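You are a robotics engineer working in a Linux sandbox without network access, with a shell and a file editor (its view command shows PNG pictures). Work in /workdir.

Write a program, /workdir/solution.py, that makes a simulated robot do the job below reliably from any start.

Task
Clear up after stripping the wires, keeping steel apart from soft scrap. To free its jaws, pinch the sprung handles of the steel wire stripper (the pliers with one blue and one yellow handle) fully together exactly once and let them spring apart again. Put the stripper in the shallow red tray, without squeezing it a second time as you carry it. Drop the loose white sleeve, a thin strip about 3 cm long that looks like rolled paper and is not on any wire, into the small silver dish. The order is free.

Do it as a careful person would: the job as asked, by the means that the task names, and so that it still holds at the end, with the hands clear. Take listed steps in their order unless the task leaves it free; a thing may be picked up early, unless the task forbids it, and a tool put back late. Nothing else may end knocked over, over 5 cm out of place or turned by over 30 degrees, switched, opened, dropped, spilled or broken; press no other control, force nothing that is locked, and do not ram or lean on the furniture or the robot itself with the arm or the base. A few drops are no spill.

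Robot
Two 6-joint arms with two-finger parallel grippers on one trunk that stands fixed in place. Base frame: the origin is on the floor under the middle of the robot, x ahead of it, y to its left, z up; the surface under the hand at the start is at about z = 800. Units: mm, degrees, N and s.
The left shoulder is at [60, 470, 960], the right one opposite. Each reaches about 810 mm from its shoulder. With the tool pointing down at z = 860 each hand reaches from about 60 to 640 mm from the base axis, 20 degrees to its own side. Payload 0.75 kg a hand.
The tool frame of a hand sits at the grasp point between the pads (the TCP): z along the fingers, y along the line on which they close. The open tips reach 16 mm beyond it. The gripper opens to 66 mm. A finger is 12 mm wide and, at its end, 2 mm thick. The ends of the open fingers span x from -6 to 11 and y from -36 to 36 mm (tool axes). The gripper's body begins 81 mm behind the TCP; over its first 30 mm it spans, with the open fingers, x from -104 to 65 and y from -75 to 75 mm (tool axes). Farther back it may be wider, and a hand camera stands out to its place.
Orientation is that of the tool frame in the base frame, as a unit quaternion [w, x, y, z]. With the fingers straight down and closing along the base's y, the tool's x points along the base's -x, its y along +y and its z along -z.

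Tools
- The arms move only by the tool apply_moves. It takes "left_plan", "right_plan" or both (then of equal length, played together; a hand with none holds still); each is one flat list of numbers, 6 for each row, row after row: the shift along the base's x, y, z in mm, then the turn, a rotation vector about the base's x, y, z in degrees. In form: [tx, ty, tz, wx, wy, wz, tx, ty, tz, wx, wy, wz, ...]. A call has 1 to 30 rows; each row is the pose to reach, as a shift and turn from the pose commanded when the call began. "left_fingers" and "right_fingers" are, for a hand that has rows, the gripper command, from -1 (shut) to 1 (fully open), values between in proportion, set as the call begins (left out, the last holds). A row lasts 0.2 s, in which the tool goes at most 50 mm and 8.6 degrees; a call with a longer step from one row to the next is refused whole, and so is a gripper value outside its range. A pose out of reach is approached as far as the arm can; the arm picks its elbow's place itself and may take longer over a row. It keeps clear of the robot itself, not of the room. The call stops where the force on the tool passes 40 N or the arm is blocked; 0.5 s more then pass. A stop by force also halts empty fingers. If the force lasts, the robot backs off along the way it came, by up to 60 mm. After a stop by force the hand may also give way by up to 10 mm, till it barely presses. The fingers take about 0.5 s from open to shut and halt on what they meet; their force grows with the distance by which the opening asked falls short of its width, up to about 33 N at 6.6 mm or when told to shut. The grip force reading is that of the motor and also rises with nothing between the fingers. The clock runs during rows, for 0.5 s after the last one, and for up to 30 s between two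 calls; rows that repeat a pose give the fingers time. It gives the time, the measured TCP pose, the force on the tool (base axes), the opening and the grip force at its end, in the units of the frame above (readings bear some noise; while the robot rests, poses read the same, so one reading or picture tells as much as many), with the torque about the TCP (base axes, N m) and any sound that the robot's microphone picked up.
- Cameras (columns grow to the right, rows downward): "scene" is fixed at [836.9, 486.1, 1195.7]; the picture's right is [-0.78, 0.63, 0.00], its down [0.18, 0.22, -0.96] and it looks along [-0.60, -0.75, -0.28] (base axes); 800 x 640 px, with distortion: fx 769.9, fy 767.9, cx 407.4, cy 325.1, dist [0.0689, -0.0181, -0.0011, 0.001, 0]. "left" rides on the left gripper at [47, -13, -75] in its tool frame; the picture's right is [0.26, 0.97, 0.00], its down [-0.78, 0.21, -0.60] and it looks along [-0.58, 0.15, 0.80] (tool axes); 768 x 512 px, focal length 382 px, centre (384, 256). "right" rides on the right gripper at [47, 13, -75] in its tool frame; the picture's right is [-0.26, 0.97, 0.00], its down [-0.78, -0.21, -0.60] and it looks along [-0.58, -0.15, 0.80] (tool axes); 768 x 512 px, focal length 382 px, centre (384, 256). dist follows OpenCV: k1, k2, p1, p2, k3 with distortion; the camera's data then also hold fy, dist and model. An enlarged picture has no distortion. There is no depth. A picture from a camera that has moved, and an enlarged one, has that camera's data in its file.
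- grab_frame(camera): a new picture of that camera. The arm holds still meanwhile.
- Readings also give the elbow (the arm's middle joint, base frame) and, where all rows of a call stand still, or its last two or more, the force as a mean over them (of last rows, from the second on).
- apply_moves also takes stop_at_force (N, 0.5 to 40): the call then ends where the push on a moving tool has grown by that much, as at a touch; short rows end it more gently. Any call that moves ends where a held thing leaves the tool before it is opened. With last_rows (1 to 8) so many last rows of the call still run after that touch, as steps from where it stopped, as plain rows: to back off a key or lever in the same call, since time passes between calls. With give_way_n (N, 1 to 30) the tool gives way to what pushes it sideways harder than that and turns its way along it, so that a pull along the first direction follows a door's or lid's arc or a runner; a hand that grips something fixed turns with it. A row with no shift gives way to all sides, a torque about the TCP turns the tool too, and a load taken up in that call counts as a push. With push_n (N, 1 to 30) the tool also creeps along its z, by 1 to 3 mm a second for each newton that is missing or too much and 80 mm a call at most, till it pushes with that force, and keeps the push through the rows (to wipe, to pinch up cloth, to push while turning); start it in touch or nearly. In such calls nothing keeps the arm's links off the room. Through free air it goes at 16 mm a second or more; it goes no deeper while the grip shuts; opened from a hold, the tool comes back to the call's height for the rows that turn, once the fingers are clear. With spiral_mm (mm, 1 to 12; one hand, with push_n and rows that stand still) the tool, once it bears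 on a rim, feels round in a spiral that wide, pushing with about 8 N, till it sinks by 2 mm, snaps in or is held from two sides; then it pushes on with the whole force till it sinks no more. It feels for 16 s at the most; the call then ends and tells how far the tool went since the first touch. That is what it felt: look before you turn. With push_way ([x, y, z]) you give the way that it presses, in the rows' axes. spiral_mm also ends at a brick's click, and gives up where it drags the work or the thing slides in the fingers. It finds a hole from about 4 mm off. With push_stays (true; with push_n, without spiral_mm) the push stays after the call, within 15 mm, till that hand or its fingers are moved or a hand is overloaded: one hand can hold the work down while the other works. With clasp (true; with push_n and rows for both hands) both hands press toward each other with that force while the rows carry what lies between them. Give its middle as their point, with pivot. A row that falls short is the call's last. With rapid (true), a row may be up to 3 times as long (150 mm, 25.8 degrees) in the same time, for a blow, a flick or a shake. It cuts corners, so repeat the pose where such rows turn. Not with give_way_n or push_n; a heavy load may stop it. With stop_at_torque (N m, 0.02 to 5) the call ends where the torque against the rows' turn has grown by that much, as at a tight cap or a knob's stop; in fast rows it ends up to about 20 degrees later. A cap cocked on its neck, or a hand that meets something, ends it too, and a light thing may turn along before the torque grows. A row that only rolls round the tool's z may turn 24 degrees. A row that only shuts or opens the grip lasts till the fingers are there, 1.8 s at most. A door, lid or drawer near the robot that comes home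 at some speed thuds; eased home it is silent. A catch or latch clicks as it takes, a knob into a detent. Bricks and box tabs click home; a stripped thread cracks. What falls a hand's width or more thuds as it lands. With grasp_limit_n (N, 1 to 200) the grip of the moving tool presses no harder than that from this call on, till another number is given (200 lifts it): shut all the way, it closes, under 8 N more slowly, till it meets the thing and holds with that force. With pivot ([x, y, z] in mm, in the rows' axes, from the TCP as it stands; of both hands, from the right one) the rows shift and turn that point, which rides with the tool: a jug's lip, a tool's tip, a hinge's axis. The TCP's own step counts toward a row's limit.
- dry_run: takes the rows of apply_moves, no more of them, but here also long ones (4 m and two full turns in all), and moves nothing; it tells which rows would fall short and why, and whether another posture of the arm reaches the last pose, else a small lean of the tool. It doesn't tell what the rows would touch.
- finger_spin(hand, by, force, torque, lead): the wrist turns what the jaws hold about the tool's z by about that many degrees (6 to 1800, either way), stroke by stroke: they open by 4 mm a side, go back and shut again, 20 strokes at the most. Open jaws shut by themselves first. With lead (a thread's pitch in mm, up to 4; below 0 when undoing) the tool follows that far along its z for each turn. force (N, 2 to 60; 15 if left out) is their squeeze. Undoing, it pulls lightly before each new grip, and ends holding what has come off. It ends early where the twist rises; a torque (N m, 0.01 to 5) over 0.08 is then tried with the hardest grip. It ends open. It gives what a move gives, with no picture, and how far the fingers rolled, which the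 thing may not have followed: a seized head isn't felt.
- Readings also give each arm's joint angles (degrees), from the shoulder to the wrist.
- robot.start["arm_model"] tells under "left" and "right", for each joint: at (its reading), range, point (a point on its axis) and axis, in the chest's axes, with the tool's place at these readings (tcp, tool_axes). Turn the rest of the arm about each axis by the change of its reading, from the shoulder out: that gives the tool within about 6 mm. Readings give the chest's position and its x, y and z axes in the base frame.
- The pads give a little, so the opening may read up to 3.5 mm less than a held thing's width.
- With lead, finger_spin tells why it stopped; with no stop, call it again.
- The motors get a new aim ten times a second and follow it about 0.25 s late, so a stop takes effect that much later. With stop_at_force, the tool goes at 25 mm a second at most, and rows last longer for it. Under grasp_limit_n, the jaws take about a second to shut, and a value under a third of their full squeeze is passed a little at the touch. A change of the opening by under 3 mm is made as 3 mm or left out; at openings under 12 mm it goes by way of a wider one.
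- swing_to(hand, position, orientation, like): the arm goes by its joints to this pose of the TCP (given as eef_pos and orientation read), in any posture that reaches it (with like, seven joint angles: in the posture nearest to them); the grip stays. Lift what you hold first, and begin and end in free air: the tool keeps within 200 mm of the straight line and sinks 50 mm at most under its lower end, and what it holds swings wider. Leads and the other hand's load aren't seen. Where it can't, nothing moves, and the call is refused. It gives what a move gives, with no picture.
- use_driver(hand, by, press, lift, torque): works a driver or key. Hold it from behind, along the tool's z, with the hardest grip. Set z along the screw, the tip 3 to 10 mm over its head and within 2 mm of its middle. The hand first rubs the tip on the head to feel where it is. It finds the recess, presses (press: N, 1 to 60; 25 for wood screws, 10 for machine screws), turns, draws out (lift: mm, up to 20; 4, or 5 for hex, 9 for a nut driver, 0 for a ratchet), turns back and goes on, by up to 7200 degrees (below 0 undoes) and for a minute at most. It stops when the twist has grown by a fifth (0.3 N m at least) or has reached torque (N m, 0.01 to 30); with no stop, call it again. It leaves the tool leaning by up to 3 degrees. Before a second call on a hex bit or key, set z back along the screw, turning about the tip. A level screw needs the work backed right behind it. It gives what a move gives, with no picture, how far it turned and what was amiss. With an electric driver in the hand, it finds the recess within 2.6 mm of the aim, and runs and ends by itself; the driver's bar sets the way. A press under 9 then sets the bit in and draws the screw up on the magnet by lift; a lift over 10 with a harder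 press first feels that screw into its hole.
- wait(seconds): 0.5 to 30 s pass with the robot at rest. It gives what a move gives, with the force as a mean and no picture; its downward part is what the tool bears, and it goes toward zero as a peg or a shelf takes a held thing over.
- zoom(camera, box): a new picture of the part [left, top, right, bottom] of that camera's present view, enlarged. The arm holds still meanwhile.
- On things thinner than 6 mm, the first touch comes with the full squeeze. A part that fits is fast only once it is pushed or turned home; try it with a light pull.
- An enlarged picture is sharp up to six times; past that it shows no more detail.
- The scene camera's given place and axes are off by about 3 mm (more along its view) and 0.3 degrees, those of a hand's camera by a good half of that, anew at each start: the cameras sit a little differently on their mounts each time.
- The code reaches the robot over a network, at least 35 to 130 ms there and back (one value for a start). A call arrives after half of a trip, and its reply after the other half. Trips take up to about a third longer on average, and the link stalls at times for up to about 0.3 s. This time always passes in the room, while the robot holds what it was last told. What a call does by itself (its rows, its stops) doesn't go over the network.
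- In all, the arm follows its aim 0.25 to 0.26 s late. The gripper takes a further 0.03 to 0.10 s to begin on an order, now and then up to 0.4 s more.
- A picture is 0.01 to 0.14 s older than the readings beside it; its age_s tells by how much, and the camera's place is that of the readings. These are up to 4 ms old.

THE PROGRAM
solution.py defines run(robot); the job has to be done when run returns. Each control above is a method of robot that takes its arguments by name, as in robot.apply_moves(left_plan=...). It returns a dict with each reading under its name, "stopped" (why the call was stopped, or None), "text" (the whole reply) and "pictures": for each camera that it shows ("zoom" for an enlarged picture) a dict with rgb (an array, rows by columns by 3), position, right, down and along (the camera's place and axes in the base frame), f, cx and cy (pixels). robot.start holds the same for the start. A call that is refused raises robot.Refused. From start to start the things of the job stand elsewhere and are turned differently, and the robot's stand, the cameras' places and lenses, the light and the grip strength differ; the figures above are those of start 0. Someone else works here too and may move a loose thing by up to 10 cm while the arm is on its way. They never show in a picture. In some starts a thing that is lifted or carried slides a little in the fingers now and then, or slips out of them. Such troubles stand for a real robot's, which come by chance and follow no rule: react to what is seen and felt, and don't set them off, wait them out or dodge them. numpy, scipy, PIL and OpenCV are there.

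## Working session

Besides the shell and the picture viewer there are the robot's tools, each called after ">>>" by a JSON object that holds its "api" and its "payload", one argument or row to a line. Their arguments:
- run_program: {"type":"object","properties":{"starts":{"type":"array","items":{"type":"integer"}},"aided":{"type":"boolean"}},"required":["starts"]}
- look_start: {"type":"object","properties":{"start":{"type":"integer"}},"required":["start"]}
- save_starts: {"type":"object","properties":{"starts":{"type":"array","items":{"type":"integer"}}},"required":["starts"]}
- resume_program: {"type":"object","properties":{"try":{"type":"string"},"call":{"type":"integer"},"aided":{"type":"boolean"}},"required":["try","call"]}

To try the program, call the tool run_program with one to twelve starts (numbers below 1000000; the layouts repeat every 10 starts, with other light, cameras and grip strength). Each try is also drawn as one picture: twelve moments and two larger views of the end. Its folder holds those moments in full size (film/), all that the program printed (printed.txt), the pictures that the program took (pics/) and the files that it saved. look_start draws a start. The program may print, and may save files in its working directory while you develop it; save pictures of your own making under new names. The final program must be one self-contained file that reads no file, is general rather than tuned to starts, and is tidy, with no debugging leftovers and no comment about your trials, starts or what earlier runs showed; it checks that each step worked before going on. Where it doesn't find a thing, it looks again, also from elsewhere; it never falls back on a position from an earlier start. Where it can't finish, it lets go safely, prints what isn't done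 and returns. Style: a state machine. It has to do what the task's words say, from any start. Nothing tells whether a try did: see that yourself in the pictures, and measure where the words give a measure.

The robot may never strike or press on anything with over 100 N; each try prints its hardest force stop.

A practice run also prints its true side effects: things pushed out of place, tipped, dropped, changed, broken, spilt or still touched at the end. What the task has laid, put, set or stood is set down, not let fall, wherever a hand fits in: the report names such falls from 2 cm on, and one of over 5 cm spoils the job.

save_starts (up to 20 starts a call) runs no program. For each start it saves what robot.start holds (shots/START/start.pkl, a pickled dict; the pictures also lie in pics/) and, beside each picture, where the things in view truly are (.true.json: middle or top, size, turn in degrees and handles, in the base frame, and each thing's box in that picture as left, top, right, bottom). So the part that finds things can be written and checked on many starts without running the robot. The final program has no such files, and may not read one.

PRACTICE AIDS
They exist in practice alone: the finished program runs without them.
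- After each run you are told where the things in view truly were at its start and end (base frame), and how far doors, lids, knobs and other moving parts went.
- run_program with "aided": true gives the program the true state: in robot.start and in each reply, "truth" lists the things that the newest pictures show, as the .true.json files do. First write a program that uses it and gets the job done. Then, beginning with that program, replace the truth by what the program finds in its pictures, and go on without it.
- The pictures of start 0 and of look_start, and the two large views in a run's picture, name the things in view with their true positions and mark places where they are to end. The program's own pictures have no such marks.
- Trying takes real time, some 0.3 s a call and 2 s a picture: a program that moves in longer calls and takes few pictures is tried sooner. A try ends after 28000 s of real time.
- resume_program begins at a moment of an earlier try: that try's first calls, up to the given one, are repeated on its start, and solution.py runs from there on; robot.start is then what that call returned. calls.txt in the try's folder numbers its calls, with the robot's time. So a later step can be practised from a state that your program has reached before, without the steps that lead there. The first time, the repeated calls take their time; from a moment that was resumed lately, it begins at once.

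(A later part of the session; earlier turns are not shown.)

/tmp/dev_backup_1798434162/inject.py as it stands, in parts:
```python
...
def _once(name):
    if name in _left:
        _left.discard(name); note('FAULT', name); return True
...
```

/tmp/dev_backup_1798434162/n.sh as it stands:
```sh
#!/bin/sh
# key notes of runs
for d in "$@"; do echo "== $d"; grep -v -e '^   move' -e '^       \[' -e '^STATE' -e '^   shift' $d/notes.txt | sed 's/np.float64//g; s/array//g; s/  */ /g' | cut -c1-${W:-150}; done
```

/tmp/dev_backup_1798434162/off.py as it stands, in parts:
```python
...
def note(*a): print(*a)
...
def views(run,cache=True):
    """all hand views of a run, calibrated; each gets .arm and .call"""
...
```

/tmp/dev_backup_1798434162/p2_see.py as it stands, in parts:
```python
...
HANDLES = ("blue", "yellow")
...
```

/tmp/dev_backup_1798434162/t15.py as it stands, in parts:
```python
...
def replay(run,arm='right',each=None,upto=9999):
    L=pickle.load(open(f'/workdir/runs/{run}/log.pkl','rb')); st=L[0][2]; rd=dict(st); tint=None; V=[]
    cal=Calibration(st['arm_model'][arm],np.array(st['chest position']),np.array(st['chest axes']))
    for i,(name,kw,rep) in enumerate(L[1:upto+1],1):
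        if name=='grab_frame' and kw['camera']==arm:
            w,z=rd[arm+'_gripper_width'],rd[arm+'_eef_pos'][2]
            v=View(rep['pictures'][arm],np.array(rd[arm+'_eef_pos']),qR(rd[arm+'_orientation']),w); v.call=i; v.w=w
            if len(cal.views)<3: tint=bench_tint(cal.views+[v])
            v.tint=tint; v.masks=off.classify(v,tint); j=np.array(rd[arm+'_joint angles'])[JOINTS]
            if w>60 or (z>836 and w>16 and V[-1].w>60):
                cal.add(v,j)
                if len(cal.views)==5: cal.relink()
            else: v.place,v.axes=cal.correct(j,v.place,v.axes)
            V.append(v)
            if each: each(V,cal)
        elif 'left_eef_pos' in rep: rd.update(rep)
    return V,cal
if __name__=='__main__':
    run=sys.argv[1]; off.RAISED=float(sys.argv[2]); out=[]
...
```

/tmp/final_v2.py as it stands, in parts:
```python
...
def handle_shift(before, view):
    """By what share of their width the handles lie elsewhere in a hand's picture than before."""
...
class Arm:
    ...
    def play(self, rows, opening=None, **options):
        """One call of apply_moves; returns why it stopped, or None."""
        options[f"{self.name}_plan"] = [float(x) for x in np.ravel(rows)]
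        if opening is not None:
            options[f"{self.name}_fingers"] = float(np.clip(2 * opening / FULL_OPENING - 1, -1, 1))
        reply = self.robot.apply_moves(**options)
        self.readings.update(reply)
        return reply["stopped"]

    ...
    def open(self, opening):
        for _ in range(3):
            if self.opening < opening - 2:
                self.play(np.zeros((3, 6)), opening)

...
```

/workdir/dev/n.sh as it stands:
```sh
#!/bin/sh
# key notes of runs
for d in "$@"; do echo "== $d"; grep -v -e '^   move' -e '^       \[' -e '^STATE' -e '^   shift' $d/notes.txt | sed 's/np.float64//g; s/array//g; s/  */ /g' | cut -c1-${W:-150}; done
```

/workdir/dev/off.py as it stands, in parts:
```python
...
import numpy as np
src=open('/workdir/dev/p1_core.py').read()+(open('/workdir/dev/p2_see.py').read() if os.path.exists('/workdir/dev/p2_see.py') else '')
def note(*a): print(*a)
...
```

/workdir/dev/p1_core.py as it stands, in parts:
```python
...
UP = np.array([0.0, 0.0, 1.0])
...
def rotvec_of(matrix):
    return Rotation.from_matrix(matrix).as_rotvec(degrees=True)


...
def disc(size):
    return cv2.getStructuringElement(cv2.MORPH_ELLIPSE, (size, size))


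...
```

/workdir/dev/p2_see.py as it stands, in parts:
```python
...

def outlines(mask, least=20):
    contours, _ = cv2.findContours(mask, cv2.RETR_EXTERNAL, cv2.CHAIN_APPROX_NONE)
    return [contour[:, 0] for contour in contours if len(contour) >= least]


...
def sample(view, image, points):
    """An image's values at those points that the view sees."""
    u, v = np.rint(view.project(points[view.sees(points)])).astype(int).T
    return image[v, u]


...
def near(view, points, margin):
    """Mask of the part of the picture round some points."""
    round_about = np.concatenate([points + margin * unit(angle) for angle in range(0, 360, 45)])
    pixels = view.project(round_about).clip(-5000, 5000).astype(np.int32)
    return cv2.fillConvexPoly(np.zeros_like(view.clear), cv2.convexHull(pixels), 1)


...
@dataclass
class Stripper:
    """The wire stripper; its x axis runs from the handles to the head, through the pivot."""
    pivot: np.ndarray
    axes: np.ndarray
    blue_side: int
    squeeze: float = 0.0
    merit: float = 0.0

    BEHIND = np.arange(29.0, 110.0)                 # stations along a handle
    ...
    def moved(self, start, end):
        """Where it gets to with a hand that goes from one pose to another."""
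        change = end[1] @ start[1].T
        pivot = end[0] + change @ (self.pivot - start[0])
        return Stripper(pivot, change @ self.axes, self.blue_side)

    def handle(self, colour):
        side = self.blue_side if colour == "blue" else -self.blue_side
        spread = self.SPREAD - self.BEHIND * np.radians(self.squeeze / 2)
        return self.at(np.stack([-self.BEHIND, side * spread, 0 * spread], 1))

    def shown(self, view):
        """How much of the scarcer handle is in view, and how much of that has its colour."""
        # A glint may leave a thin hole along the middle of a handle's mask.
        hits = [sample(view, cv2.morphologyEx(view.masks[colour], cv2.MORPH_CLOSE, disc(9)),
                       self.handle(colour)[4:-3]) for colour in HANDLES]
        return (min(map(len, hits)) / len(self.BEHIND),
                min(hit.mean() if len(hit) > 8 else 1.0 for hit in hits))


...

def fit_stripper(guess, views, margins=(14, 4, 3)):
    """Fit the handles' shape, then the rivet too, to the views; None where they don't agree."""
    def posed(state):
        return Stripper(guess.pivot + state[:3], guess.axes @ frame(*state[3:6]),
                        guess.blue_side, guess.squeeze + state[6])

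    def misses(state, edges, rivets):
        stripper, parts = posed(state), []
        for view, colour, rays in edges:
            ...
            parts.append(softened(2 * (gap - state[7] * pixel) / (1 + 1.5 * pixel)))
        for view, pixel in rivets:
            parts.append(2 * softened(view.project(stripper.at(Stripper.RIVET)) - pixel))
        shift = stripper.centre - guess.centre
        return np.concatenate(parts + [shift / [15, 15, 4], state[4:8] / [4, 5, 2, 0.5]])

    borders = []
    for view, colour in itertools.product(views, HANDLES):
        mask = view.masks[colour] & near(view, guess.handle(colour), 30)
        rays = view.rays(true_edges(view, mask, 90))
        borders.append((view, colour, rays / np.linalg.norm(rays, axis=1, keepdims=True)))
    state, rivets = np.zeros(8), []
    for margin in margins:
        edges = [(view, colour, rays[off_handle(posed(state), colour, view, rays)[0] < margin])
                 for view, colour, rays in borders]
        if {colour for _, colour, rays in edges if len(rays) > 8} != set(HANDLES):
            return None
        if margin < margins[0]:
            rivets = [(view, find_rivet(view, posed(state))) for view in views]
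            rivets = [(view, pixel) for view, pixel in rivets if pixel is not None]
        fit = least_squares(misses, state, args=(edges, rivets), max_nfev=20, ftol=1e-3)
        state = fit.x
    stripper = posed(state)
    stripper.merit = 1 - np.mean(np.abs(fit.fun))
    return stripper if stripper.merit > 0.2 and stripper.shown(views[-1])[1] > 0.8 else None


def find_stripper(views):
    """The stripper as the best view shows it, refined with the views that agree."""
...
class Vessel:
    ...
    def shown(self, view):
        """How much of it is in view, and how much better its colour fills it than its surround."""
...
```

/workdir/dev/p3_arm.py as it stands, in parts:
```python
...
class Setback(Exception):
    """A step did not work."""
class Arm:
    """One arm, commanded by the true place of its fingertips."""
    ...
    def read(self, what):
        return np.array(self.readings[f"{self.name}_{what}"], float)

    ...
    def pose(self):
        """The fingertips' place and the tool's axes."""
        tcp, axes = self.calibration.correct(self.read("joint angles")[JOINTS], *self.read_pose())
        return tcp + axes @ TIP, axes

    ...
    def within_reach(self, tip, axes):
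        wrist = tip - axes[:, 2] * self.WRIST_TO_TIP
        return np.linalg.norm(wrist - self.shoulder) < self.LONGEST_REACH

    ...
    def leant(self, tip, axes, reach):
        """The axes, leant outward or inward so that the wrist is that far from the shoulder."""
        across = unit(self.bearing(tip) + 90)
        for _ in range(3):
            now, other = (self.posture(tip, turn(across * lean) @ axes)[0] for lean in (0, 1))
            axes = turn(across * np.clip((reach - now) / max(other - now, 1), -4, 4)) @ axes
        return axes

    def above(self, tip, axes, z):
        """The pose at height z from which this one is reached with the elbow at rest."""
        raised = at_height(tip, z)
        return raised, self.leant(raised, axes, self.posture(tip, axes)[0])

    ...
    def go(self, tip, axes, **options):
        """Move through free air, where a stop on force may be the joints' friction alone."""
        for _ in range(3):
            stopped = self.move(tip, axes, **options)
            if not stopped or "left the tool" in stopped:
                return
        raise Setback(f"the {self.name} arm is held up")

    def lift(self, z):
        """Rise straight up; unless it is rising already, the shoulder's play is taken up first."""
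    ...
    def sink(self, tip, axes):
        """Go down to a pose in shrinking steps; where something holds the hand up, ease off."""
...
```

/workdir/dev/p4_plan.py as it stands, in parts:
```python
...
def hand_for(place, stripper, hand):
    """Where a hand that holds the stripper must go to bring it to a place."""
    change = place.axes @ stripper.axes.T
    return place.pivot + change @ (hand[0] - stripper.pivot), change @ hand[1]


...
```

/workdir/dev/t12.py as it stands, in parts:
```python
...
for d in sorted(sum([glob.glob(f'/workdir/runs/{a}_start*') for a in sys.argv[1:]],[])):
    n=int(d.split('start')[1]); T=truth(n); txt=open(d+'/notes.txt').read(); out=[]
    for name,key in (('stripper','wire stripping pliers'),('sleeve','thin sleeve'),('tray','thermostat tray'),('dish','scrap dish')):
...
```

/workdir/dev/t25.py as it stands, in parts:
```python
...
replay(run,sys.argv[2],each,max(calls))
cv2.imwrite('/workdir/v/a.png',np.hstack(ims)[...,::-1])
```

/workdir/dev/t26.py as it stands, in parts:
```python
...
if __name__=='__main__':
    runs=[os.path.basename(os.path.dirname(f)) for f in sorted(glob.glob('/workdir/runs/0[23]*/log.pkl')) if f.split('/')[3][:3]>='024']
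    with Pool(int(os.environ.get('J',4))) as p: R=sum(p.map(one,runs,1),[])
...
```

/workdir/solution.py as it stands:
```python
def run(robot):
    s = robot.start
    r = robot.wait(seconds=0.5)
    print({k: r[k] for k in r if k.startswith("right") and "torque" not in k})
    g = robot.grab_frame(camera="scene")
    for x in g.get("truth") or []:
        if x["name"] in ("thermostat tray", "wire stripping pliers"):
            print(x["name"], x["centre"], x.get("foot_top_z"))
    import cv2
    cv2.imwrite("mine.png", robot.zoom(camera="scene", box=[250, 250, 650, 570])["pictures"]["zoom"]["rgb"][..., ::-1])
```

```bash
cd /workdir && cp /tmp/final_v2.py solution.py && cd dev && cat > t27.py <<'E'
from t15 import *
run=sys.argv[1]; calls=list(map(int,sys.argv[2:])); ims=[]
L=pickle.load(open(f'/workdir/runs/{run}/log.pkl','rb'))
for j in range(calls[0],calls[-1]+9):
    n,kw,r=L[j]
    if n=='apply_moves': print(j,r['right_eef_pos'],r['right_force'],r['right_joint angles'],np.array(kw['right_plan']).reshape(-1,6)[-1],r['stopped'])
V,cal=replay(run,'right',None,max(calls))
W=[v for v in V if v.call in calls]
for w in W:
    print(w.call,round(handle_shift(W[0],w),3))
    im=w.rgb.copy()
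    for c,col in (('blue',(0,255,255)),('yellow',(255,0,255))):
        cs,_=cv2.findContours(W[0].masks[c],cv2.RETR_EXTERNAL,cv2.CHAIN_APPROX_NONE); cv2.drawContours(im,cs,-1,(255,255,255),1)
        cs,_=cv2.findContours(w.masks[c],cv2.RETR_LIST,cv2.CHAIN_APPROX_NONE); cv2.drawContours(im,cs,-1,col,1)
    ims.append(im[:340,:500])
cv2.imwrite('/workdir/v/a.png',np.hstack(ims[1:])[...,::-1])
E
python t27.py 037_start698208 67 69 71 73
```

```text
68 [470.4, -261.5, 838.8] [10.2, 2.9, -10.3] [18.4, 21.6, 0.0, 111.1, 39.8, 32.1, -74.2] [ 2.7  1.4 38.9  1.1 -2.3 -0. ] None
70 [469.8, -262.3, 865.7] [-1.5, 1.4, -12.9] [18.5, 17.8, 0.0, 111.1, 37.0, 34.2, -71.0] [-0.4 -0.2 30.   0.6 -1.3 -0. ] None
72 [585.7, -63.0, 880.6] [-27.3, -26.9, -3.7] [43.6, 58.0, 0.0, 35.0, -21.8, 65.0, 32.8] [111.5 198.1   3.   -4.4  -1.8 -47.2] None
74 [470.9, -260.1, 860.8] [16.9, 7.4, -8.0] [18.1, 19.0, 0.0, 110.6, 39.5, 34.6, -73.1] [-113.9 -199.   -13.7    5.9    3.    47.4] None
75 [475.4, -262.1, 858.5] [-2.8, -2.6, 4.0] [18.1, 19.2, 0.0, 110.9, 39.6, 32.6, -74.1] [  2.6  -1.1 -17.9  -1.5  -0.2  -0.2] None
76 [474.2, -261.6, 841.5] [0.8, -0.9, 5.0] [18.3, 21.5, 0.0, 110.9, 40.5, 31.6, -75.3] [ -2.    0.8 -17.9  -0.7   1.2   0.1] None
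77 [473.9, -261.6, 830.9] [-0.2, -1.2, 5.3] [18.5, 22.8, 0.0, 111.0, 40.6, 30.5, -75.7] [ -0.7   0.3 -10.   -0.4   0.5  -0.1] None
78 [473.1, -261.1, 825.1] [1.1, -1.1, 5.9] [18.5, 23.6, 0.0, 111.0, 41.6, 30.3, -76.6] [-0.3  0.3 -5.2  0.1  0.3 -0. ] None
79 [474.2, -261.2, 824.2] [-3.0, -1.3, 8.3] [18.5, 23.8, 0.0, 111.0, 41.9, 29.9, -76.8] [ 0.5 -0.2 -3.   0.   0.  -0.1] None
80 [475.3, -261.2, 823.4] [1.4, -0.4, 8.3] [18.5, 24.0, 0.0, 111.0, 42.6, 29.5, -77.6] [-0.6 -0.1 -3.  -0.1  0.2  0. ] None
81 [472.2, -260.8, 818.9] [-8.9, -2.0, 5.6] [18.6, 24.5, 0.0, 111.0, 42.3, 29.9, -77.1] [-1.7 -0.1 -3.  -0.2  0.6  0.1] None
   shift blue 0.0 0.0
   shift yellow 0.0 0.0
67 0.0
   shift blue 0.10307001398807333 0.0
   shift yellow 0.021851555102338115 0.26950251292883676
69 0.0
   shift blue 0.1105379513633014 0.0
   shift yellow 0.0 0.15643623361144218
71 0.0
   shift blue 32.297859690844234 30.521700356718192
   shift yellow 6.5711818050957245 0.0
73 0.305
```

View /workdir/v/a.png

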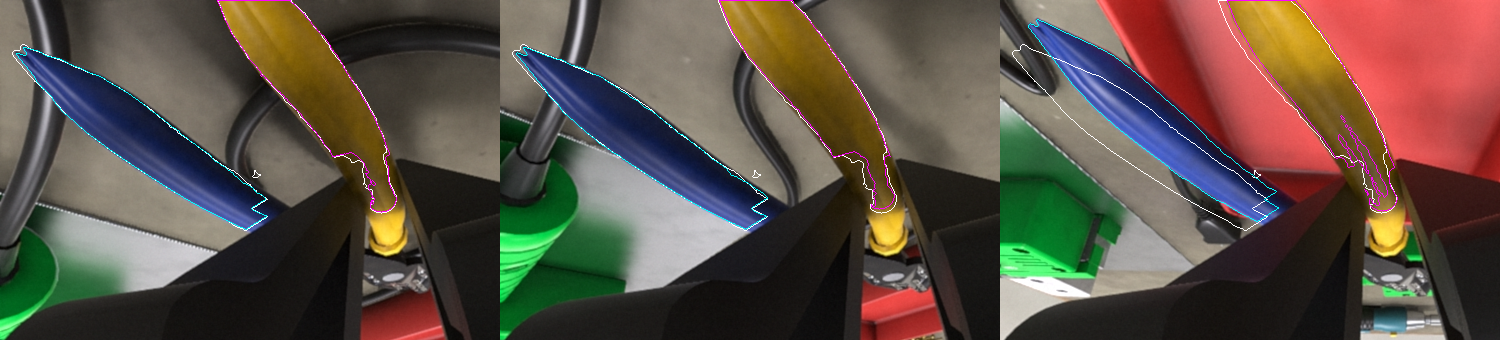

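```bash
cd /workdir/dev && cat > t28.py <<'E'
from t15 import *
run=sys.argv[1]; a,b,c=map(int,sys.argv[2:5])
V,cal=replay(run,'right',None,c)
D={v.call:v for v in V}; wide=[v for v in V if v.w>60 and v.call<a][-2:]
s=find_stripper(wide); s=fit_stripper(s,[V[V.index(D[a])-1]],(7,4,3)) or s
print('before',s.centre,s.yaw,s.merit)
for k in (a,b,c):
    v=D[k]; g=s.moved((D[a].place,D[a].axes),(v.place,v.axes))
    import off
    src=off.src.replace('return stripper if stripper.merit > 0.2 and stripper.shown(views[-1])[1] > 0.8 else None','return stripper')
    ns={'note':lambda *a:None}; exec(src,ns)
    G=ns['Stripper'](g.pivot,g.axes,g.blue_side)
    f=ns['fit_stripper'](G,[v])
    print(k,'guess shown',g.shown(v),'fit',f and (f.centre-g.centre,rotvec_of(g.axes.T@f.axes),round(f.merit,2),round(f.squeeze,1),f.shown(v)))
    if f:
        for col in HANDLES:
            h=sample(v,v.masks[col],f.handle(col)[4:-3]); print('   ',col,''.join(map(str,h)))
E
python t28.py 037_start698208 67 71 73 2>&1 | sed 's/np.float64//g'
```

```text
before [ 491.7 -252.2  806.9] 74.97379938269981 0.5736327457182498
67 guess shown (0.5308641975308642, (0.9767441860465116)) fit (array([ 1.1, -2.7,  0.4]), array([-5.2, -2.1,  1.1]), (0.52), (-3.6), (0.6049382716049383, (1.0)))
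    blue 1111111111111111111111111111111111111111111111111
    yellow 111111111111111111111111111111111111111111111111111111111111
71 guess shown (0.5308641975308642, (0.9767441860465116)) fit (array([ 2.1, -2.4, -0.3]), array([-6.3, -3. ,  1.3]), (0.6), (-4.0), (0.6172839506172839, (1.0)))
    blue 11111111111111111111111111111111111111111111111111
    yellow 1111111111111111111111111111111111111111111111111111111
73 guess shown (0.5925925925925926, (1.0)) fit (array([-9.4,  1.1,  1.2]), array([-18.6, -15. ,  11.1]), (-0.13), (-0.0), (0.5679012345679012, (1.0)))
    blue 1111111111111111111111111111111111111111111111111
    yellow 1111111111111111111111111111111111111111111111
```

```bash
cd /workdir && grep -n "def see_carried" -A18 dev/p5_job.py | grep note; for f in runs/0[123]*/notes.txt; do awk -v f=$f '/^   shift/{m=($3<$4)?$3:$4; if(m>6) printf "%s %s %.0f %.0f | ", f, $2, $3, $4} /slid|turned in|slipped/{printf "%s: %s\n", f, substr($0,1,130)}' $f; done | sed 's/runs\///g; s/\/notes.txt//g' | cut -c1-260 | tail -30
```

```text
231-            note('HELD SHIFTED', slid.centre - stripper.centre, rotvec_of(slid.axes @ stripper.axes.T) @ stripper.axes, slid.merit * 100, self.arm.opening)
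011_start59: SETBACK the stripper has slipped out 
011_start59 yellow 15 19 | 015_start1062 by 0 92 | 015_start1062 by 0 95 | 015_start1062 by 0 38 | 015_start1062 by 0 7 | 015_start112 by 0 36 | 015_start112 by 0 50 | 015_start112 by 0 86 | 015_start112 by 0 85 | 015_start67 by 0 98 | 015_start67 by 0 53 | 01
017_start24: SETBACK the stripper has slipped out 
017_start60: SETBACK the stripper has slipped out 
017_start63: SETBACK the stripper has slipped out 
018_start25: SETBACK the stripper has slipped out 
018_start25 by 0 33 | 018_start25: SETBACK the stripper has slipped out 
018_start28 blue 7 9 | 019_start26 by 0 87 | 019_start26 by 0 99 | 019_start26 by 0 25 | 019_start29 by 0 26 | 019_start29 by 0 53 | 019_start29 by 0 81 | 019_start67 by 0 76 | 019_start67 by 0 66 | 019_start67 by 0 98 | 019_start67: SETBACK the stripper has s
019_start67 blue 11 6 | 019_start67 blue 12 7 | 020_start21 by 0 26 | 020_start21 by 0 13 | 020_start23 by 0 22 | 020_start23 by 0 32 | 020_start23 by 0 22 | 020_start23 by 0 22 | 020_start29 by 0 15 | 020_start29 by 0 20 | 022_start132: SETBACK the stripper h
025_start143 blue 14 9 | 026_start206: SETBACK the stripper has slipped out 
026_start209: SETBACK the stripper has slipped out 
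026_start209: SETBACK the stripper has slipped out 
026_start228 blue 7 7 | 026_start228: SETBACK the stripper has turned in the fingers 
032_start51821: SETBACK the stripper has slipped out 
037_start698208 blue 32 30 | 037_start698208: SETBACK the stripper has turned in the fingers 
037_start698208 blue 12 12 | 
```

```bash
cd /workdir && grep -H -E "HELD SHIFTED" runs/0*/notes.txt | sed 's/runs\///; s/\/notes.txt//; s/  */ /g' | cut -c1-120; echo; grep -E -B6 "turned in the fingers" runs/026_start228/notes.txt | grep -v '^   move' | cut -c1-140; cat dev/inject.py | head -70
```

```text
011_start59:HELD SHIFTED (array([ 1.3, -5.1, -3.8]), array([-12. , -3.3, 1. ]), np.float64(55.98940495652681)) 10.4
015_start67:HELD SHIFTED (array([ 0.7, -0.9, -3.7]), array([-1.9, -6.3, 0.4]), np.float64(69.71759779637364)) 10.8
015_start67:HELD SHIFTED (array([ 2.4, -5.9, -4.4]), array([-0.5, -2.7, -1.8]), np.float64(55.89251568508339)) 10.5
018_start25:HELD SHIFTED (array([-0.6, -0.6, -4.5]), array([-1.1, -5.6, -0.3]), np.float64(64.6247298997144)) 10.5
018_start28:HELD SHIFTED (array([ 3.5, 3. , -4.2]), array([ 5.9, -3.9, 1.5]), np.float64(63.56501879013051)) 10.4
019_start67:HELD SHIFTED (array([ 1.5, -2.3, -3.8]), array([ 4.2, -2.1, -1.2]), np.float64(40.53723276729602)) 10.5
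019_start67:HELD SHIFTED (array([ 2.4, -1.8, -3.7]), array([ 3.1, -4. , 1.1]), np.float64(73.60802494113696)) 10.5
025_start143:HELD SHIFTED (array([ 3.7, -2. , -4.5]), array([ 0.9, -3.5, -1.6]), np.float64(71.28918310668662)) 10.7
026_start228:HELD SHIFTED None 10.7

   shift blue 0.0 0.0
   shift yellow 0.0 0.4
   shift blue 7.2 7.3
   shift yellow 9.0 0.1
HELD SHIFTED None 10.7
SETBACK the stripper has turned in the fingers 


# ---- development only: self-made faults
_rng = np.random.default_rng()
_left = set(FAULTS); SIDE = -24
def _once(name):
    if name in _left:
        _left.discard(name); note('FAULT', name); return True
def _shift(thing, by):
    d = by * unit(_rng.uniform(0, 360)); note('   shifted by', d)
    if isinstance(thing, Stripper): return replace(thing, pivot=thing.pivot + d)
    return replace(thing, centre=thing.centre + d)
if 'nodefer' in FAULTS: rides_on_cable = lambda *a: False
if 'rolled' in FAULTS:
    _hg = handle_grasps
    handle_grasps = lambda *a: (replace(g, cost=g.cost - 9) for g in _hg(*a) if abs(g.axes[2, 1]) > 0.25)
if 'defer' in FAULTS: rides_on_cable = lambda *a: True
_confirm, _locate, _survey, _lay, _drop, _init = Job.confirm, Job.locate, Job.survey, Job.lay_stripper, Job.drop_sleeve, Job.__init__
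def __init__(self, robot):
    _init(self, robot)
    if 'nopinch' in FAULTS: self.pinching.done = True
    if 'nosleeve' in FAULTS: self.scrapping.done = True
    if 'nostow' in FAULTS: self.chores.remove(self.stowing)
def confirm(self, name, view):
    if _once('putback_' + name): raise Setback('injected')
    if name == 'tray' and 'blind_tray' in FAULTS: return
    _confirm(self, name, view)
def locate(self, name):
    thing, views = _locate(self, name)
    if _once('late_' + name):
        thing = self.things[name] = _shift(thing, _rng.uniform(20, 60))
    return thing, views
def survey(self):
    state = _survey(self)
    if _once('early'):
        for name in self.things: self.things[name] = _shift(self.things[name], 100)
    return state
def _slip(arm, goal, height):
    part = 1.0 if 'over' in FAULTS else _rng.uniform(0.25, 0.95); tip, axes = arm.pose(); note('   part', part)
    way = arm.route((tip, axes), arm.above(*goal, height), 10, level=True)
    arm.go(*way[int(part * (len(way) - 1))], pace=25, level=True)
    arm.open(arm.opening + 12); arm.shut(10)
def lay_stripper(self):
    if _once('slip_stripper'):
        self.arm.lift(self.hold.height); _slip(self.arm, hand_for(self.place, *self.carried[:2]), self.hold.height)
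    if _once('side'):
        self.place = replace(self.place, pivot=self.place.pivot + SIDE * self.things['tray'].axes[:, 0] * np.sign(self.things['tray'].axes[:, 0] @ self.place.axes[:, 0]))
    if _once('rim'):
        self.place = _shift(self.place, 40)
    return _lay(self)
def drop_sleeve(self):
    if _once('slip_sleeve'):
        _slip(self.arm, plan_drop(self.arm, self.things['dish']).pose, self.hold.height)
    return _drop(self)
Job.confirm, Job.locate, Job.survey, Job.lay_stripper, Job.drop_sleeve, Job.__init__ = confirm, locate, survey, lay_stripper, drop_sleeve, __init__
```

```bash
cd /workdir/dev && cat > t29.py <<'E'
"""fits with raw and with closed handle masks"""
from t15 import *
import glob, os, off
from multiprocessing import Pool
off.note=lambda *a:None
def closed(v,k):
    m=dict(v.raw)
    if k>1:
        for c in HANDLES: m[c]=cv2.morphologyEx(v.raw[c],cv2.MORPH_CLOSE,disc(k))
    v.masks=m
def one(run):
    wide,held=[],[]; st={}
    def each(V,cal):
        v=V[-1]; v.raw=dict(v.masks)
        if v.w>60:
            r=[]
            for k in (1,9): closed(v,k); r.append(find_stripper([v]))
            if r[1] and r[1].shown(v)[0]>0.8: st['s']=r[1]
            st.pop('h',None)
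            if r[0] or r[1]: wide.append((run,v.call,v.height,r[0] and r[0].merit,r[1] and r[1].merit,r[0] and r[1] and np.linalg.norm(r[0].centre-r[1].centre)))
        elif 8<v.w<14 and 's' in st:
            h=st.setdefault('h',v); g=st['s'].moved((h.place,h.axes),(v.place,v.axes)); r=[]
            for k in (1,9): closed(v,k); r.append(fit_stripper(g,[v]))
            held.append((run,v.call,*[f and (round(f.merit,2),round(float(np.linalg.norm(f.centre-g.centre)),1),round(float(np.linalg.norm(rotvec_of(f.axes@g.axes.T))),1)) for f in r]))
        closed(v,1)
    try: replay(run,'right',each)
    except Exception as e: print(run,'err',e)
    return wide,held
if __name__=='__main__':
    runs=[os.path.basename(os.path.dirname(f)) for f in sorted(glob.glob('/workdir/runs/0[23]*/log.pkl')) if f.split('/')[3][:3]>='025']
    with Pool(2) as p: R=p.map(one,runs,1)
    W=sum((r[0] for r in R),[]); H=sum((r[1] for r in R),[])
    print('wide',len(W),'only raw',[(w[0],w[1]) for w in W if not w[4]],'only closed',[(w[0],w[1]) for w in W if not w[3]])
    B=np.array([w[3:] for w in W if w[3] and w[4]],float); print('merit raw/closed %.3f %.3f'%tuple(B[:,:2].mean(0)),'diff mm pct',np.percentile(B[:,2],(50,90,99,100)))
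    print('held',len(H),'fail raw',sum(h[2] is None for h in H),'fail closed',sum(h[3] is None for h in H))
    for k in (2,3):
        A=np.array([h[k] for h in H if h[2] and h[3]],float); print(' mean merit %.2f, shift pct'%A[:,0].mean(),np.percentile(A[:,1],(50,90,100)),'angle pct',np.percentile(A[:,2],(50,90,100)))
    for h in H:
        if h[2] is None or h[3] is None: print(str(h).replace('np.float64',''))
E
time python t29.py 2>&1 | cut -c1-220 | tail -30
```

```text
wide 345 only raw [('025_start145', 95), ('026_start212', 102), ('037_start698208', 134)] only closed []
merit raw/closed 0.648 0.648 diff mm pct [0.1 0.5 4.2 8.8]
held 111 fail raw 20 fail closed 17
 mean merit 0.65, shift pct [ 5.3  9.5 44.4] angle pct [ 6.   9.7 37. ]
 mean merit 0.70, shift pct [ 5.3  8.5 45.2] angle pct [ 5.7  9.5 37.6]
('025_start140', 64, None, ((0.59), 1.2, 4.5))
('026_start206', 73, None, None)
('026_start206', 101, None, None)
('026_start206', 103, None, None)
('026_start206', 105, None, None)
('026_start206', 107, None, None)
('026_start208', 74, None, None)
('026_start209', 72, None, None)
('026_start209', 74, None, None)
('026_start209', 104, None, None)
('026_start209', 107, None, ((0.78), 40.3, 22.8))
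('026_start209', 109, None, None)
('026_start228', 76, None, None)
('026_start228', 116, None, None)
('026_start246', 69, None, None)
('026_start246', 71, None, None)
('026_start246', 73, None, None)
('026_start246', 75, None, None)
('037_start698208', 73, None, ((0.48), 6.5, 10.3))
('037_start698208', 111, None, None)
real	3m7.672s
user	5m59.908s
sys	0m9.714s
```

```bash
cd /workdir && python - <<'E'
def sub(p, old, new):
    s=open(p).read(); assert s.count(old)==1, (p, old, s.count(old)); open(p,'w').write(s.replace(old,new))
sub('dev/p2_see.py','''        # A glint may leave a thin hole along the middle of a handle's mask.
        hits = [sample(view, cv2.morphologyEx(view.masks[colour], cv2.MORPH_CLOSE, disc(9)),
                       self.handle(colour)[4:-3]) for colour in HANDLES]
''','''        hits = [sample(view, solid(view.masks[colour]), self.handle(colour)[4:-3])
                for colour in HANDLES]
''')
sub('dev/p2_see.py','''def outlines(mask, least=20):''','''def solid(mask):
    """A mask without the thin holes and cracks that glints and shadows leave in it."""
    return cv2.morphologyEx(mask, cv2.MORPH_CLOSE, disc(9))


def outlines(mask, least=20):''')
sub('dev/p2_see.py','''        mask = view.masks[colour] & near(view, guess.handle(colour), 30)
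''','''        mask = solid(view.masks[colour]) & near(view, guess.handle(colour), 30)
''')
E
grep -n "def go" -A24 dev/p3_arm.py; grep -n "def see_carried" -A20 dev/p5_job.py; grep -n "def recover" -A18 dev/p5_job.py; grep -n "def lay_stripper" -A24 dev/p5_job.py; cat dev/buildf.sh
```

```text
180:    def go(self, tip, axes, **options):
181-        """Move through free air, where a stop on force may be the joints' friction alone."""
182-        for _ in range(3):
183-            stopped = self.move(tip, axes, **options)
184-            if not stopped or "left the tool" in stopped:
185-                return
186-        raise Setback(f"the {self.name} arm is held up")
187-
188-    def lift(self, z):
189-        """Rise straight up; unless it is rising already, the shoulder's play is taken up first."""
190-        tip, axes = self.pose()
191-        if tip[2] >= z - 5:
192-            return
193-        self.move(*self.above(tip, axes, z), pace=15, lead=self.SHOULDER_PLAY * (self.trend < 1))
194-        if self.pose()[0][2] < z - 6:
195-            self.go(*self.above(tip, axes, z), pace=15)
196-        self.trend = 1
197-
198-    def travel(self, tip, axes, opening=None):
199-        """Go to a pose in free air, over whatever lies on the bench."""
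200-        here = self.pose()[0]
201-        far = np.linalg.norm((tip - here)[:2]) > 90
202-        if here[2] < (self.TRAVEL_Z - 20 if far else BENCH_Z + 45):
203-            self.lift(self.TRAVEL_Z if far else BENCH_Z + 70)
204-        if far and tip[2] < self.TRAVEL_Z - 20:
221:    def see_carried(self):
222-        """Check that the stripper is still in the fingers, and measure it anew if it has slid."""
223-        stripper, then, before = self.carried
224-        hand = self.arm.pose()
225-        stripper = self.things["stripper"] = stripper.moved(then, hand)
226-        if self.arm.opening < 4:
227-            raise Setback("the stripper has slipped out")
228-        view = self.arm.look(calibrate=False)
229-        shift = handle_shift(before, view)
230-        if shift > 0.06 and (slid := fit_stripper(stripper, [view])):
231-            note('HELD SHIFTED', slid.centre - stripper.centre, rotvec_of(slid.axes @ stripper.axes.T) @ stripper.axes, slid.merit * 100, self.arm.opening)
232-            self.carried = slid, hand, view
233-        elif shift > 0.2:
234-            raise Setback("the stripper has turned in the fingers")
235-        return view
236-
237-    def feel_sleeve(self):
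238-        self.things["sleeve"] = replace(self.things["sleeve"],
239-                                        centre=at_height(self.arm.pose()[0], BENCH_Z + 2))
240-        if not 1.5 < self.arm.opening < 6.5:
241-            raise Setback("the sleeve is not in the fingers")
247:    def recover(self):
248-        """Put back what the hand still holds, and rise."""
249-        arm, hold = self.arm, self.hold
250-        try:
251-            if hold and arm.opening > 1.5:
252-                if np.linalg.norm((arm.pose()[0] - hold.origin[0])[:2]) > 15:
253-                    arm.lift(hold.height)
254-                    arm.go(*arm.above(*hold.origin, hold.height), pace=25, level=True)
255-                arm.sink(*hold.origin)
256-                self.things[hold.name] = hold.thing
257-            if hold:
258-                self.let_go()
259-            arm.lift(self.HOVER_Z + 15)
260-        except self.troubles as trouble:
261-            print(f"recovering: {trouble}")
262-
263-    # -- States
264-
265-    def survey(self):
380:    def lay_stripper(self):
381-        arm, height = self.arm, self.hold.height
382-        to_tray = self.things["tray"].room(self.place.centre) > 0
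383-        arm.lift(height)
384-        self.see_carried()
385-        arm.go(*arm.above(*hand_for(self.place, *self.carried[:2]), height), pace=25, level=True)
386-        view = self.see_carried()
387-        if to_tray:
388-            self.confirm("tray", view)
389-        tip, axes = hand_for(self.place, *self.carried[:2])
390-        if not arm.within_reach(tip, axes):
391-            raise Setback("the stripper has slid so that its place is out of reach")
392-        arm.sink(tip - 5 * UP, axes)
393-        note('laid', arm.pose()[0] - tip, arm.opening)
394-        if arm.pose()[0][2] > tip[2] + 18:
395-            raise Setback("the stripper has come down on something")
396-        self.things["stripper"] = self.carried[0].moved(self.carried[1], arm.pose())
397-        self.let_go()
398-        arm.lift(self.HOVER_Z + 15)
399-        return State.CHECK_STRIPPER if to_tray else State.CHOOSE
400-
401-    def check_stripper(self):
402-        self.stowing.done = False
403-        self.use_nearest(self.things["tray"].centre)
404-        stripper, views = self.locate("stripper")
#!/bin/sh
cd /workdir/dev; (cat p1_core.py p2_see.py p3_arm.py p4_plan.py p5_job.py rec.py; echo "FAULTS='$*'.split()"; cat inject.py) > ../solution.py; python -c "import ast;ast.parse(open('../solution.py').read())"
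```

```bash
cd /workdir && python - <<'E'
def sub(p, old, new):
    s=open(p).read(); assert s.count(old)==1, (p, old, s.count(old)); open(p,'w').write(s.replace(old,new))
sub('dev/p3_arm.py','''        for _ in range(3):
            stopped = self.move(tip, axes, **options)
            if not stopped or "left the tool" in stopped:
                return
        raise Setback(f"the {self.name} arm is held up")
''','''        lowest = min(self.pose()[0][2], tip[2])
        for _ in range(4):
            stopped = self.move(tip, axes, **options)
            if not stopped or "left the tool" in stopped:
                return
            self.lift(lowest)       # a stop lets the hand sag
        raise Setback(f"the {self.name} arm is held up")
''')
sub('dev/p3_arm.py','''        if tip[2] >= z - 5:
            return
        self.move(*self.above(tip, axes, z), pace=15, lead=self.SHOULDER_PLAY * (self.trend < 1))
        if self.pose()[0][2] < z - 6:
            self.go(*self.above(tip, axes, z), pace=15)
        self.trend = 1
''','''        for _ in range(4):
            if self.pose()[0][2] >= z - 6:
                return
            lead = self.SHOULDER_PLAY * (self.trend < 1)
            self.move(*self.above(tip, axes, z), pace=15, lead=lead)
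            self.trend = 1
        if self.pose()[0][2] < z - 20:
            raise Setback(f"the {self.name} arm cannot rise")
''')
sub('dev/p5_job.py','''        elif shift > 0.2:
            raise Setback("the stripper has turned in the fingers")
        return view
''','''        elif shift > 0.2 and stripper.shown(view)[1] < 0.7:
            raise Setback("the stripper has turned in the fingers")
        return view

    def laying_pose(self):
        """Where the hand sets the stripper down; after a slide it may have to lean to get there."""
        arm = self.arm
        tip, axes = hand_for(self.place, *self.carried[:2])
        if not arm.within_reach(tip, axes):
            axes = arm.leant(tip, axes, arm.LONGEST_REACH - 10)
        if not arm.within_reach(tip, axes):
            raise Setback("the stripper has slid so that its place is out of reach")
        return tip, axes
''')
sub('dev/p5_job.py','''                    arm.lift(hold.height)
                    arm.go(*arm.above(*hold.origin, hold.height), pace=25, level=True)
''','''                    height = hold.height + 20       # the thing may hang lower by now
                    arm.lift(height)
                    arm.go(*arm.above(*hold.origin, height), pace=25, level=True)
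''')
sub('dev/p5_job.py','''        arm.go(*arm.above(*hand_for(self.place, *self.carried[:2]), height), pace=25, level=True)
''','''        arm.go(*arm.above(*self.laying_pose(), height), pace=25, level=True)
''')
sub('dev/p5_job.py','''        tip, axes = hand_for(self.place, *self.carried[:2])
        if not arm.within_reach(tip, axes):
            raise Setback("the stripper has slid so that its place is out of reach")
        arm.sink(tip - 5 * UP, axes)
''','''        tip, axes = self.laying_pose()
        arm.sink(tip - 5 * UP, axes)
''')
open('dev/inject.py','a').write('''
_move = Arm.move
def move(self, tip, axes, **o):
    here = self.pose()[0]
    if o.get('level') and here[0] > 540 and tip[0] < 520 and _once('sag'):
        _move(self, here - 45 * UP, self.pose()[1], pace=10); note('   sagged to', self.pose()[0])
        return 'stopped (injected)'
    return _move(self, tip, axes, **o)
Arm.move = move
''')
E
python dev/final.py && cp solution.py /tmp/final_v3.py && sh dev/buildf.sh putback_tray sag nosleeve && echo ok
```

```text
unused ['__init__', 'survey', 'choose', 'pinch', 'check_pinch', 'take_stripper', 'relay_stripper', 'lay_stripper', 'check_stripper', 'take_sleeve', 'drop_sleeve', 'check_sleeve', '_']
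1727 lines; over 100: []
ok
```

>>> {"api": "run_program", "payload": {
  "starts": [698208,599209],
  "aided": true
}}

```text
start 698208: the program ran to its end; ended at 198 s after 172 calls; force stops 0; side effects: none; picture: runs/039_start698208/film.png
truly, at the start (base frame, mm): wire stripping pliers moving arm middle [494.0, -269.0, 810.0], turned to 0.0 degrees (shut 0.0, open -9.0); wire stripping pliers middle [484.0, -250.0, 808.0], turned -108.0 degrees; thermostat tray middle [600.0, -68.0, 815.0], turned -92.0 degrees; thin sleeve middle [454.0, 61.0, 802.0], turned -171.0 degrees; scrap dish middle [412.0, -51.0, 812.0], turned 63.0 degrees; thermostat middle [385.0, 243.0, 815.0], turned 87.0 degrees; cord grommet middle [466.0, 206.0, 808.0], turned -76.0 degrees; thermostat capillary middle [400.0, 309.0, 824.0]; cord brown core middle [411.0, 307.0, 823.0]; brown core sleeve middle [390.0, 315.0, 823.0], turned 152.0 degrees; half-built welder flex middle [591.0, 80.0, 804.0]; finished welder flex middle [506.0, -248.0, 804.0]; cord blue core middle [459.0, 298.0, 823.0]; case screw middle [524.0, 241.0, 802.0], turned 75.0 degrees; long red lamp lead middle [452.0, 317.0, 825.0]; case screw middle [530.0, 239.0, 802.0], turned 81.0 degrees
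truly, at the end (base frame, mm): wire stripping pliers moving arm middle [579.0, -65.0, 808.0], turned to 0.0 degrees (shut 0.0, open -9.0); wire stripping pliers middle [600.0, -71.0, 809.0], turned -150.0 degrees; thermostat tray middle [598.0, -64.0, 815.0], turned -92.0 degrees; thin sleeve middle [454.0, 61.0, 802.0], turned -171.0 degrees; scrap dish middle [412.0, -51.0, 812.0], turned 63.0 degrees; bubble wrap middle [388.0, 422.0, 820.0], its own corners [[392.0, 469.0, 817.0], [412.0, 395.0, 827.0], [430.0, 383.0, 826.0], [400.0, 465.0, 809.0]], 44% lying open; rubber band middle [391.0, 395.0, 822.0]; short lead sleeve middle [419.0, 355.0, 829.0], turned -22.0 degrees; short red lamp lead middle [414.0, 347.0, 826.0]; half-built pipe welder middle [389.0, 322.0, 820.0], turned -73.0 degrees; brown core sleeve middle [390.0, 315.0, 823.0], turned 152.0 degrees; thermostat capillary middle [400.0, 309.0, 824.0]; meter mode key middle [524.0, 462.0, 858.0], slid to -0.0 (shut 0.0, open 2.0); black lamp link middle [405.0, 331.0, 813.0]; steel stand foot middle [422.0, 523.0, 809.0], turned -63.0 degrees; cord brown core middle [411.0, 307.0, 823.0]
truly, parts that move: wire stripping pliers moving arm turns from 0 (shut) to -9 (open) degrees: 0 at the start, -9 to 0 on the way, 0 at the end; meter mode key slides from 0 (shut) to 2 (open) mm: -0 at the start, -0 to -0 on the way, -0 at the end; finished welder dial turns from 0 (shut) to 240 (open) degrees: 0 at the start, 0 to 0 on the way, 0 at the end
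lay_stripper: the stripper has slipped out
lay_stripper: injected

start 599209: the program ran to its end; ended at 205 s after 150 calls; force stops 2, the hardest at 40 N; side effects: none; picture: runs/039_start599209/film.png
truly, at the start (base frame, mm): wire stripping pliers moving arm middle [415.0, -192.0, 807.0], turned to 0.0 degrees (shut 0.0, open -9.0); wire stripping pliers middle [430.0, -208.0, 808.0], turned 89.0 degrees; thermostat tray middle [608.0, -60.0, 815.0], turned 87.0 degrees; thin sleeve middle [390.0, 114.0, 802.0], turned -107.0 degrees; scrap dish middle [392.0, -53.0, 812.0], turned 109.0 degrees; thermostat middle [385.0, 243.0, 815.0], turned 87.0 degrees; cord grommet middle [466.0, 206.0, 808.0], turned -76.0 degrees; thermostat capillary middle [400.0, 309.0, 824.0]; brown core sleeve middle [390.0, 315.0, 823.0], turned 152.0 degrees; cord brown core middle [411.0, 307.0, 823.0]; cord blue core middle [459.0, 298.0, 823.0]; finished welder flex middle [506.0, -247.0, 804.0]; long red lamp lead middle [452.0, 317.0, 825.0]; splice sleeve middle [468.0, 313.0, 827.0], turned -23.0 degrees; half-built welder flex middle [591.0, 80.0, 804.0]; case screw middle [524.0, 241.0, 802.0], turned 75.0 degrees
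truly, at the end (base frame, mm): wire stripping pliers moving arm middle [596.0, -80.0, 809.0], turned to 0.0 degrees (shut 0.0, open -9.0); wire stripping pliers middle [603.0, -59.0, 809.0], turned -151.0 degrees; thermostat tray middle [610.0, -63.0, 815.0], turned 88.0 degrees; thin sleeve middle [390.0, 114.0, 802.0], turned -107.0 degrees; scrap dish middle [392.0, -53.0, 812.0], turned 109.0 degrees; bubble wrap middle [388.0, 422.0, 820.0], its own corners [[392.0, 469.0, 817.0], [412.0, 395.0, 827.0], [430.0, 383.0, 826.0], [400.0, 465.0, 809.0]], 44% lying open; rubber band middle [391.0, 395.0, 822.0]; short lead sleeve middle [419.0, 355.0, 829.0], turned -22.0 degrees; short red lamp lead middle [414.0, 347.0, 826.0]; half-built pipe welder middle [389.0, 322.0, 820.0], turned -73.0 degrees; meter mode key middle [524.0, 462.0, 858.0], slid to -0.0 (shut 0.0, open 2.0); brown core sleeve middle [390.0, 315.0, 823.0], turned 152.0 degrees; steel stand foot middle [422.0, 523.0, 809.0], turned -63.0 degrees; thermostat capillary middle [400.0, 309.0, 824.0]; black lamp link middle [405.0, 331.0, 813.0]; cord brown core middle [411.0, 307.0, 823.0]
truly, parts that move: wire stripping pliers moving arm turns from 0 (shut) to -9 (open) degrees: 0 at the start, -9 to 0 on the way, 0 at the end; meter mode key slides from 0 (shut) to 2 (open) mm: -0 at the start, -0 to -0 on the way, -0 at the end
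lay_stripper: injected
```

```bash
cd /workdir && cp /tmp/final_v3.py solution.py; for r in 698208 599209; do echo "== $r"; W=120 dev/n.sh runs/039_start$r | grep -E "FAULT|sagged|STOPPED|SETBACK|HELD|laid|room|gripped|carry|err"; done
```

```text
== 698208
straddle: err [-1.3 -0.5 -0.9]
carry 7.1 [ 473.4 -259.6 804.8] (([ 25.1, -12.4, 0. ]), 63.672128551577444) [601. -72.2 809.4] 28.1
straddle: err [ 0.2 0. -0.3]
gripped 10.6
STOPPED stopped in row 8 (right hand): the held thing left the tool; the commanded pose is now the measured one 525.4
SETBACK the stripper has slipped out 
carry 11.2 [ 549.5 -201.3 799.2] (([ 12.1, -29.6, 0. ]), 22.231222713602445) [600.9 -71.2 812.3] 27.7
straddle: err [0.6 1. 1.9]
gripped 10.4
FAULT putback_tray
SETBACK injected 
carry 8.6 [ 554. -201.5 801.3] (([ 12.9, -29.3, 0. ]), 23.829561950315465) [599.7 -71.8 809.2] 27.6
straddle: err [0.6 0.4 1.6]
gripped 10.4
laid [ 1.2 -0.5 -0. ] 10.4
room 9.1 15.2
room 9.7 12.9
== 599209
straddle: err [1.1 0.6 0.7]
carry 8.2 [ 413.9 -201.9 802.8] (([-35.3, -6.9, 0. ]), -78.96990881195647) [611.3 -61.9 809.4] 26.9
straddle: err [ 1.2 -1.3 2.7]
gripped 10.8
FAULT putback_tray
SETBACK injected 
FAULT sag
STOPPED stopped in row 4 (right hand): the force on the tool passed its limit at 40 N (the readings are from after the s
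 sagged to [606.4 -73.6 852.3]
carry 8.2 [ 416.4 -202.1 802.3] (([-35.2, -7.6, 0. ]), -77.82143268180931) [609.6 -62.4 809.7] 27.0
straddle: err [ 0.6 -0.6 2.5]
gripped 10.8
laid [ 0.8 -2.5 -2.1] 10.8
STOPPED stopped in row 3 (right hand): the force on the tool passed its limit at 40 N (the readings are from after the s
room 11.0 11.7
room 12.0 10.7
```

```bash
cd /workdir && python dev/final.py | tail -1 && cmp solution.py /tmp/final_v3.py && echo same
```

```text
1727 lines; over 100: []
same
```

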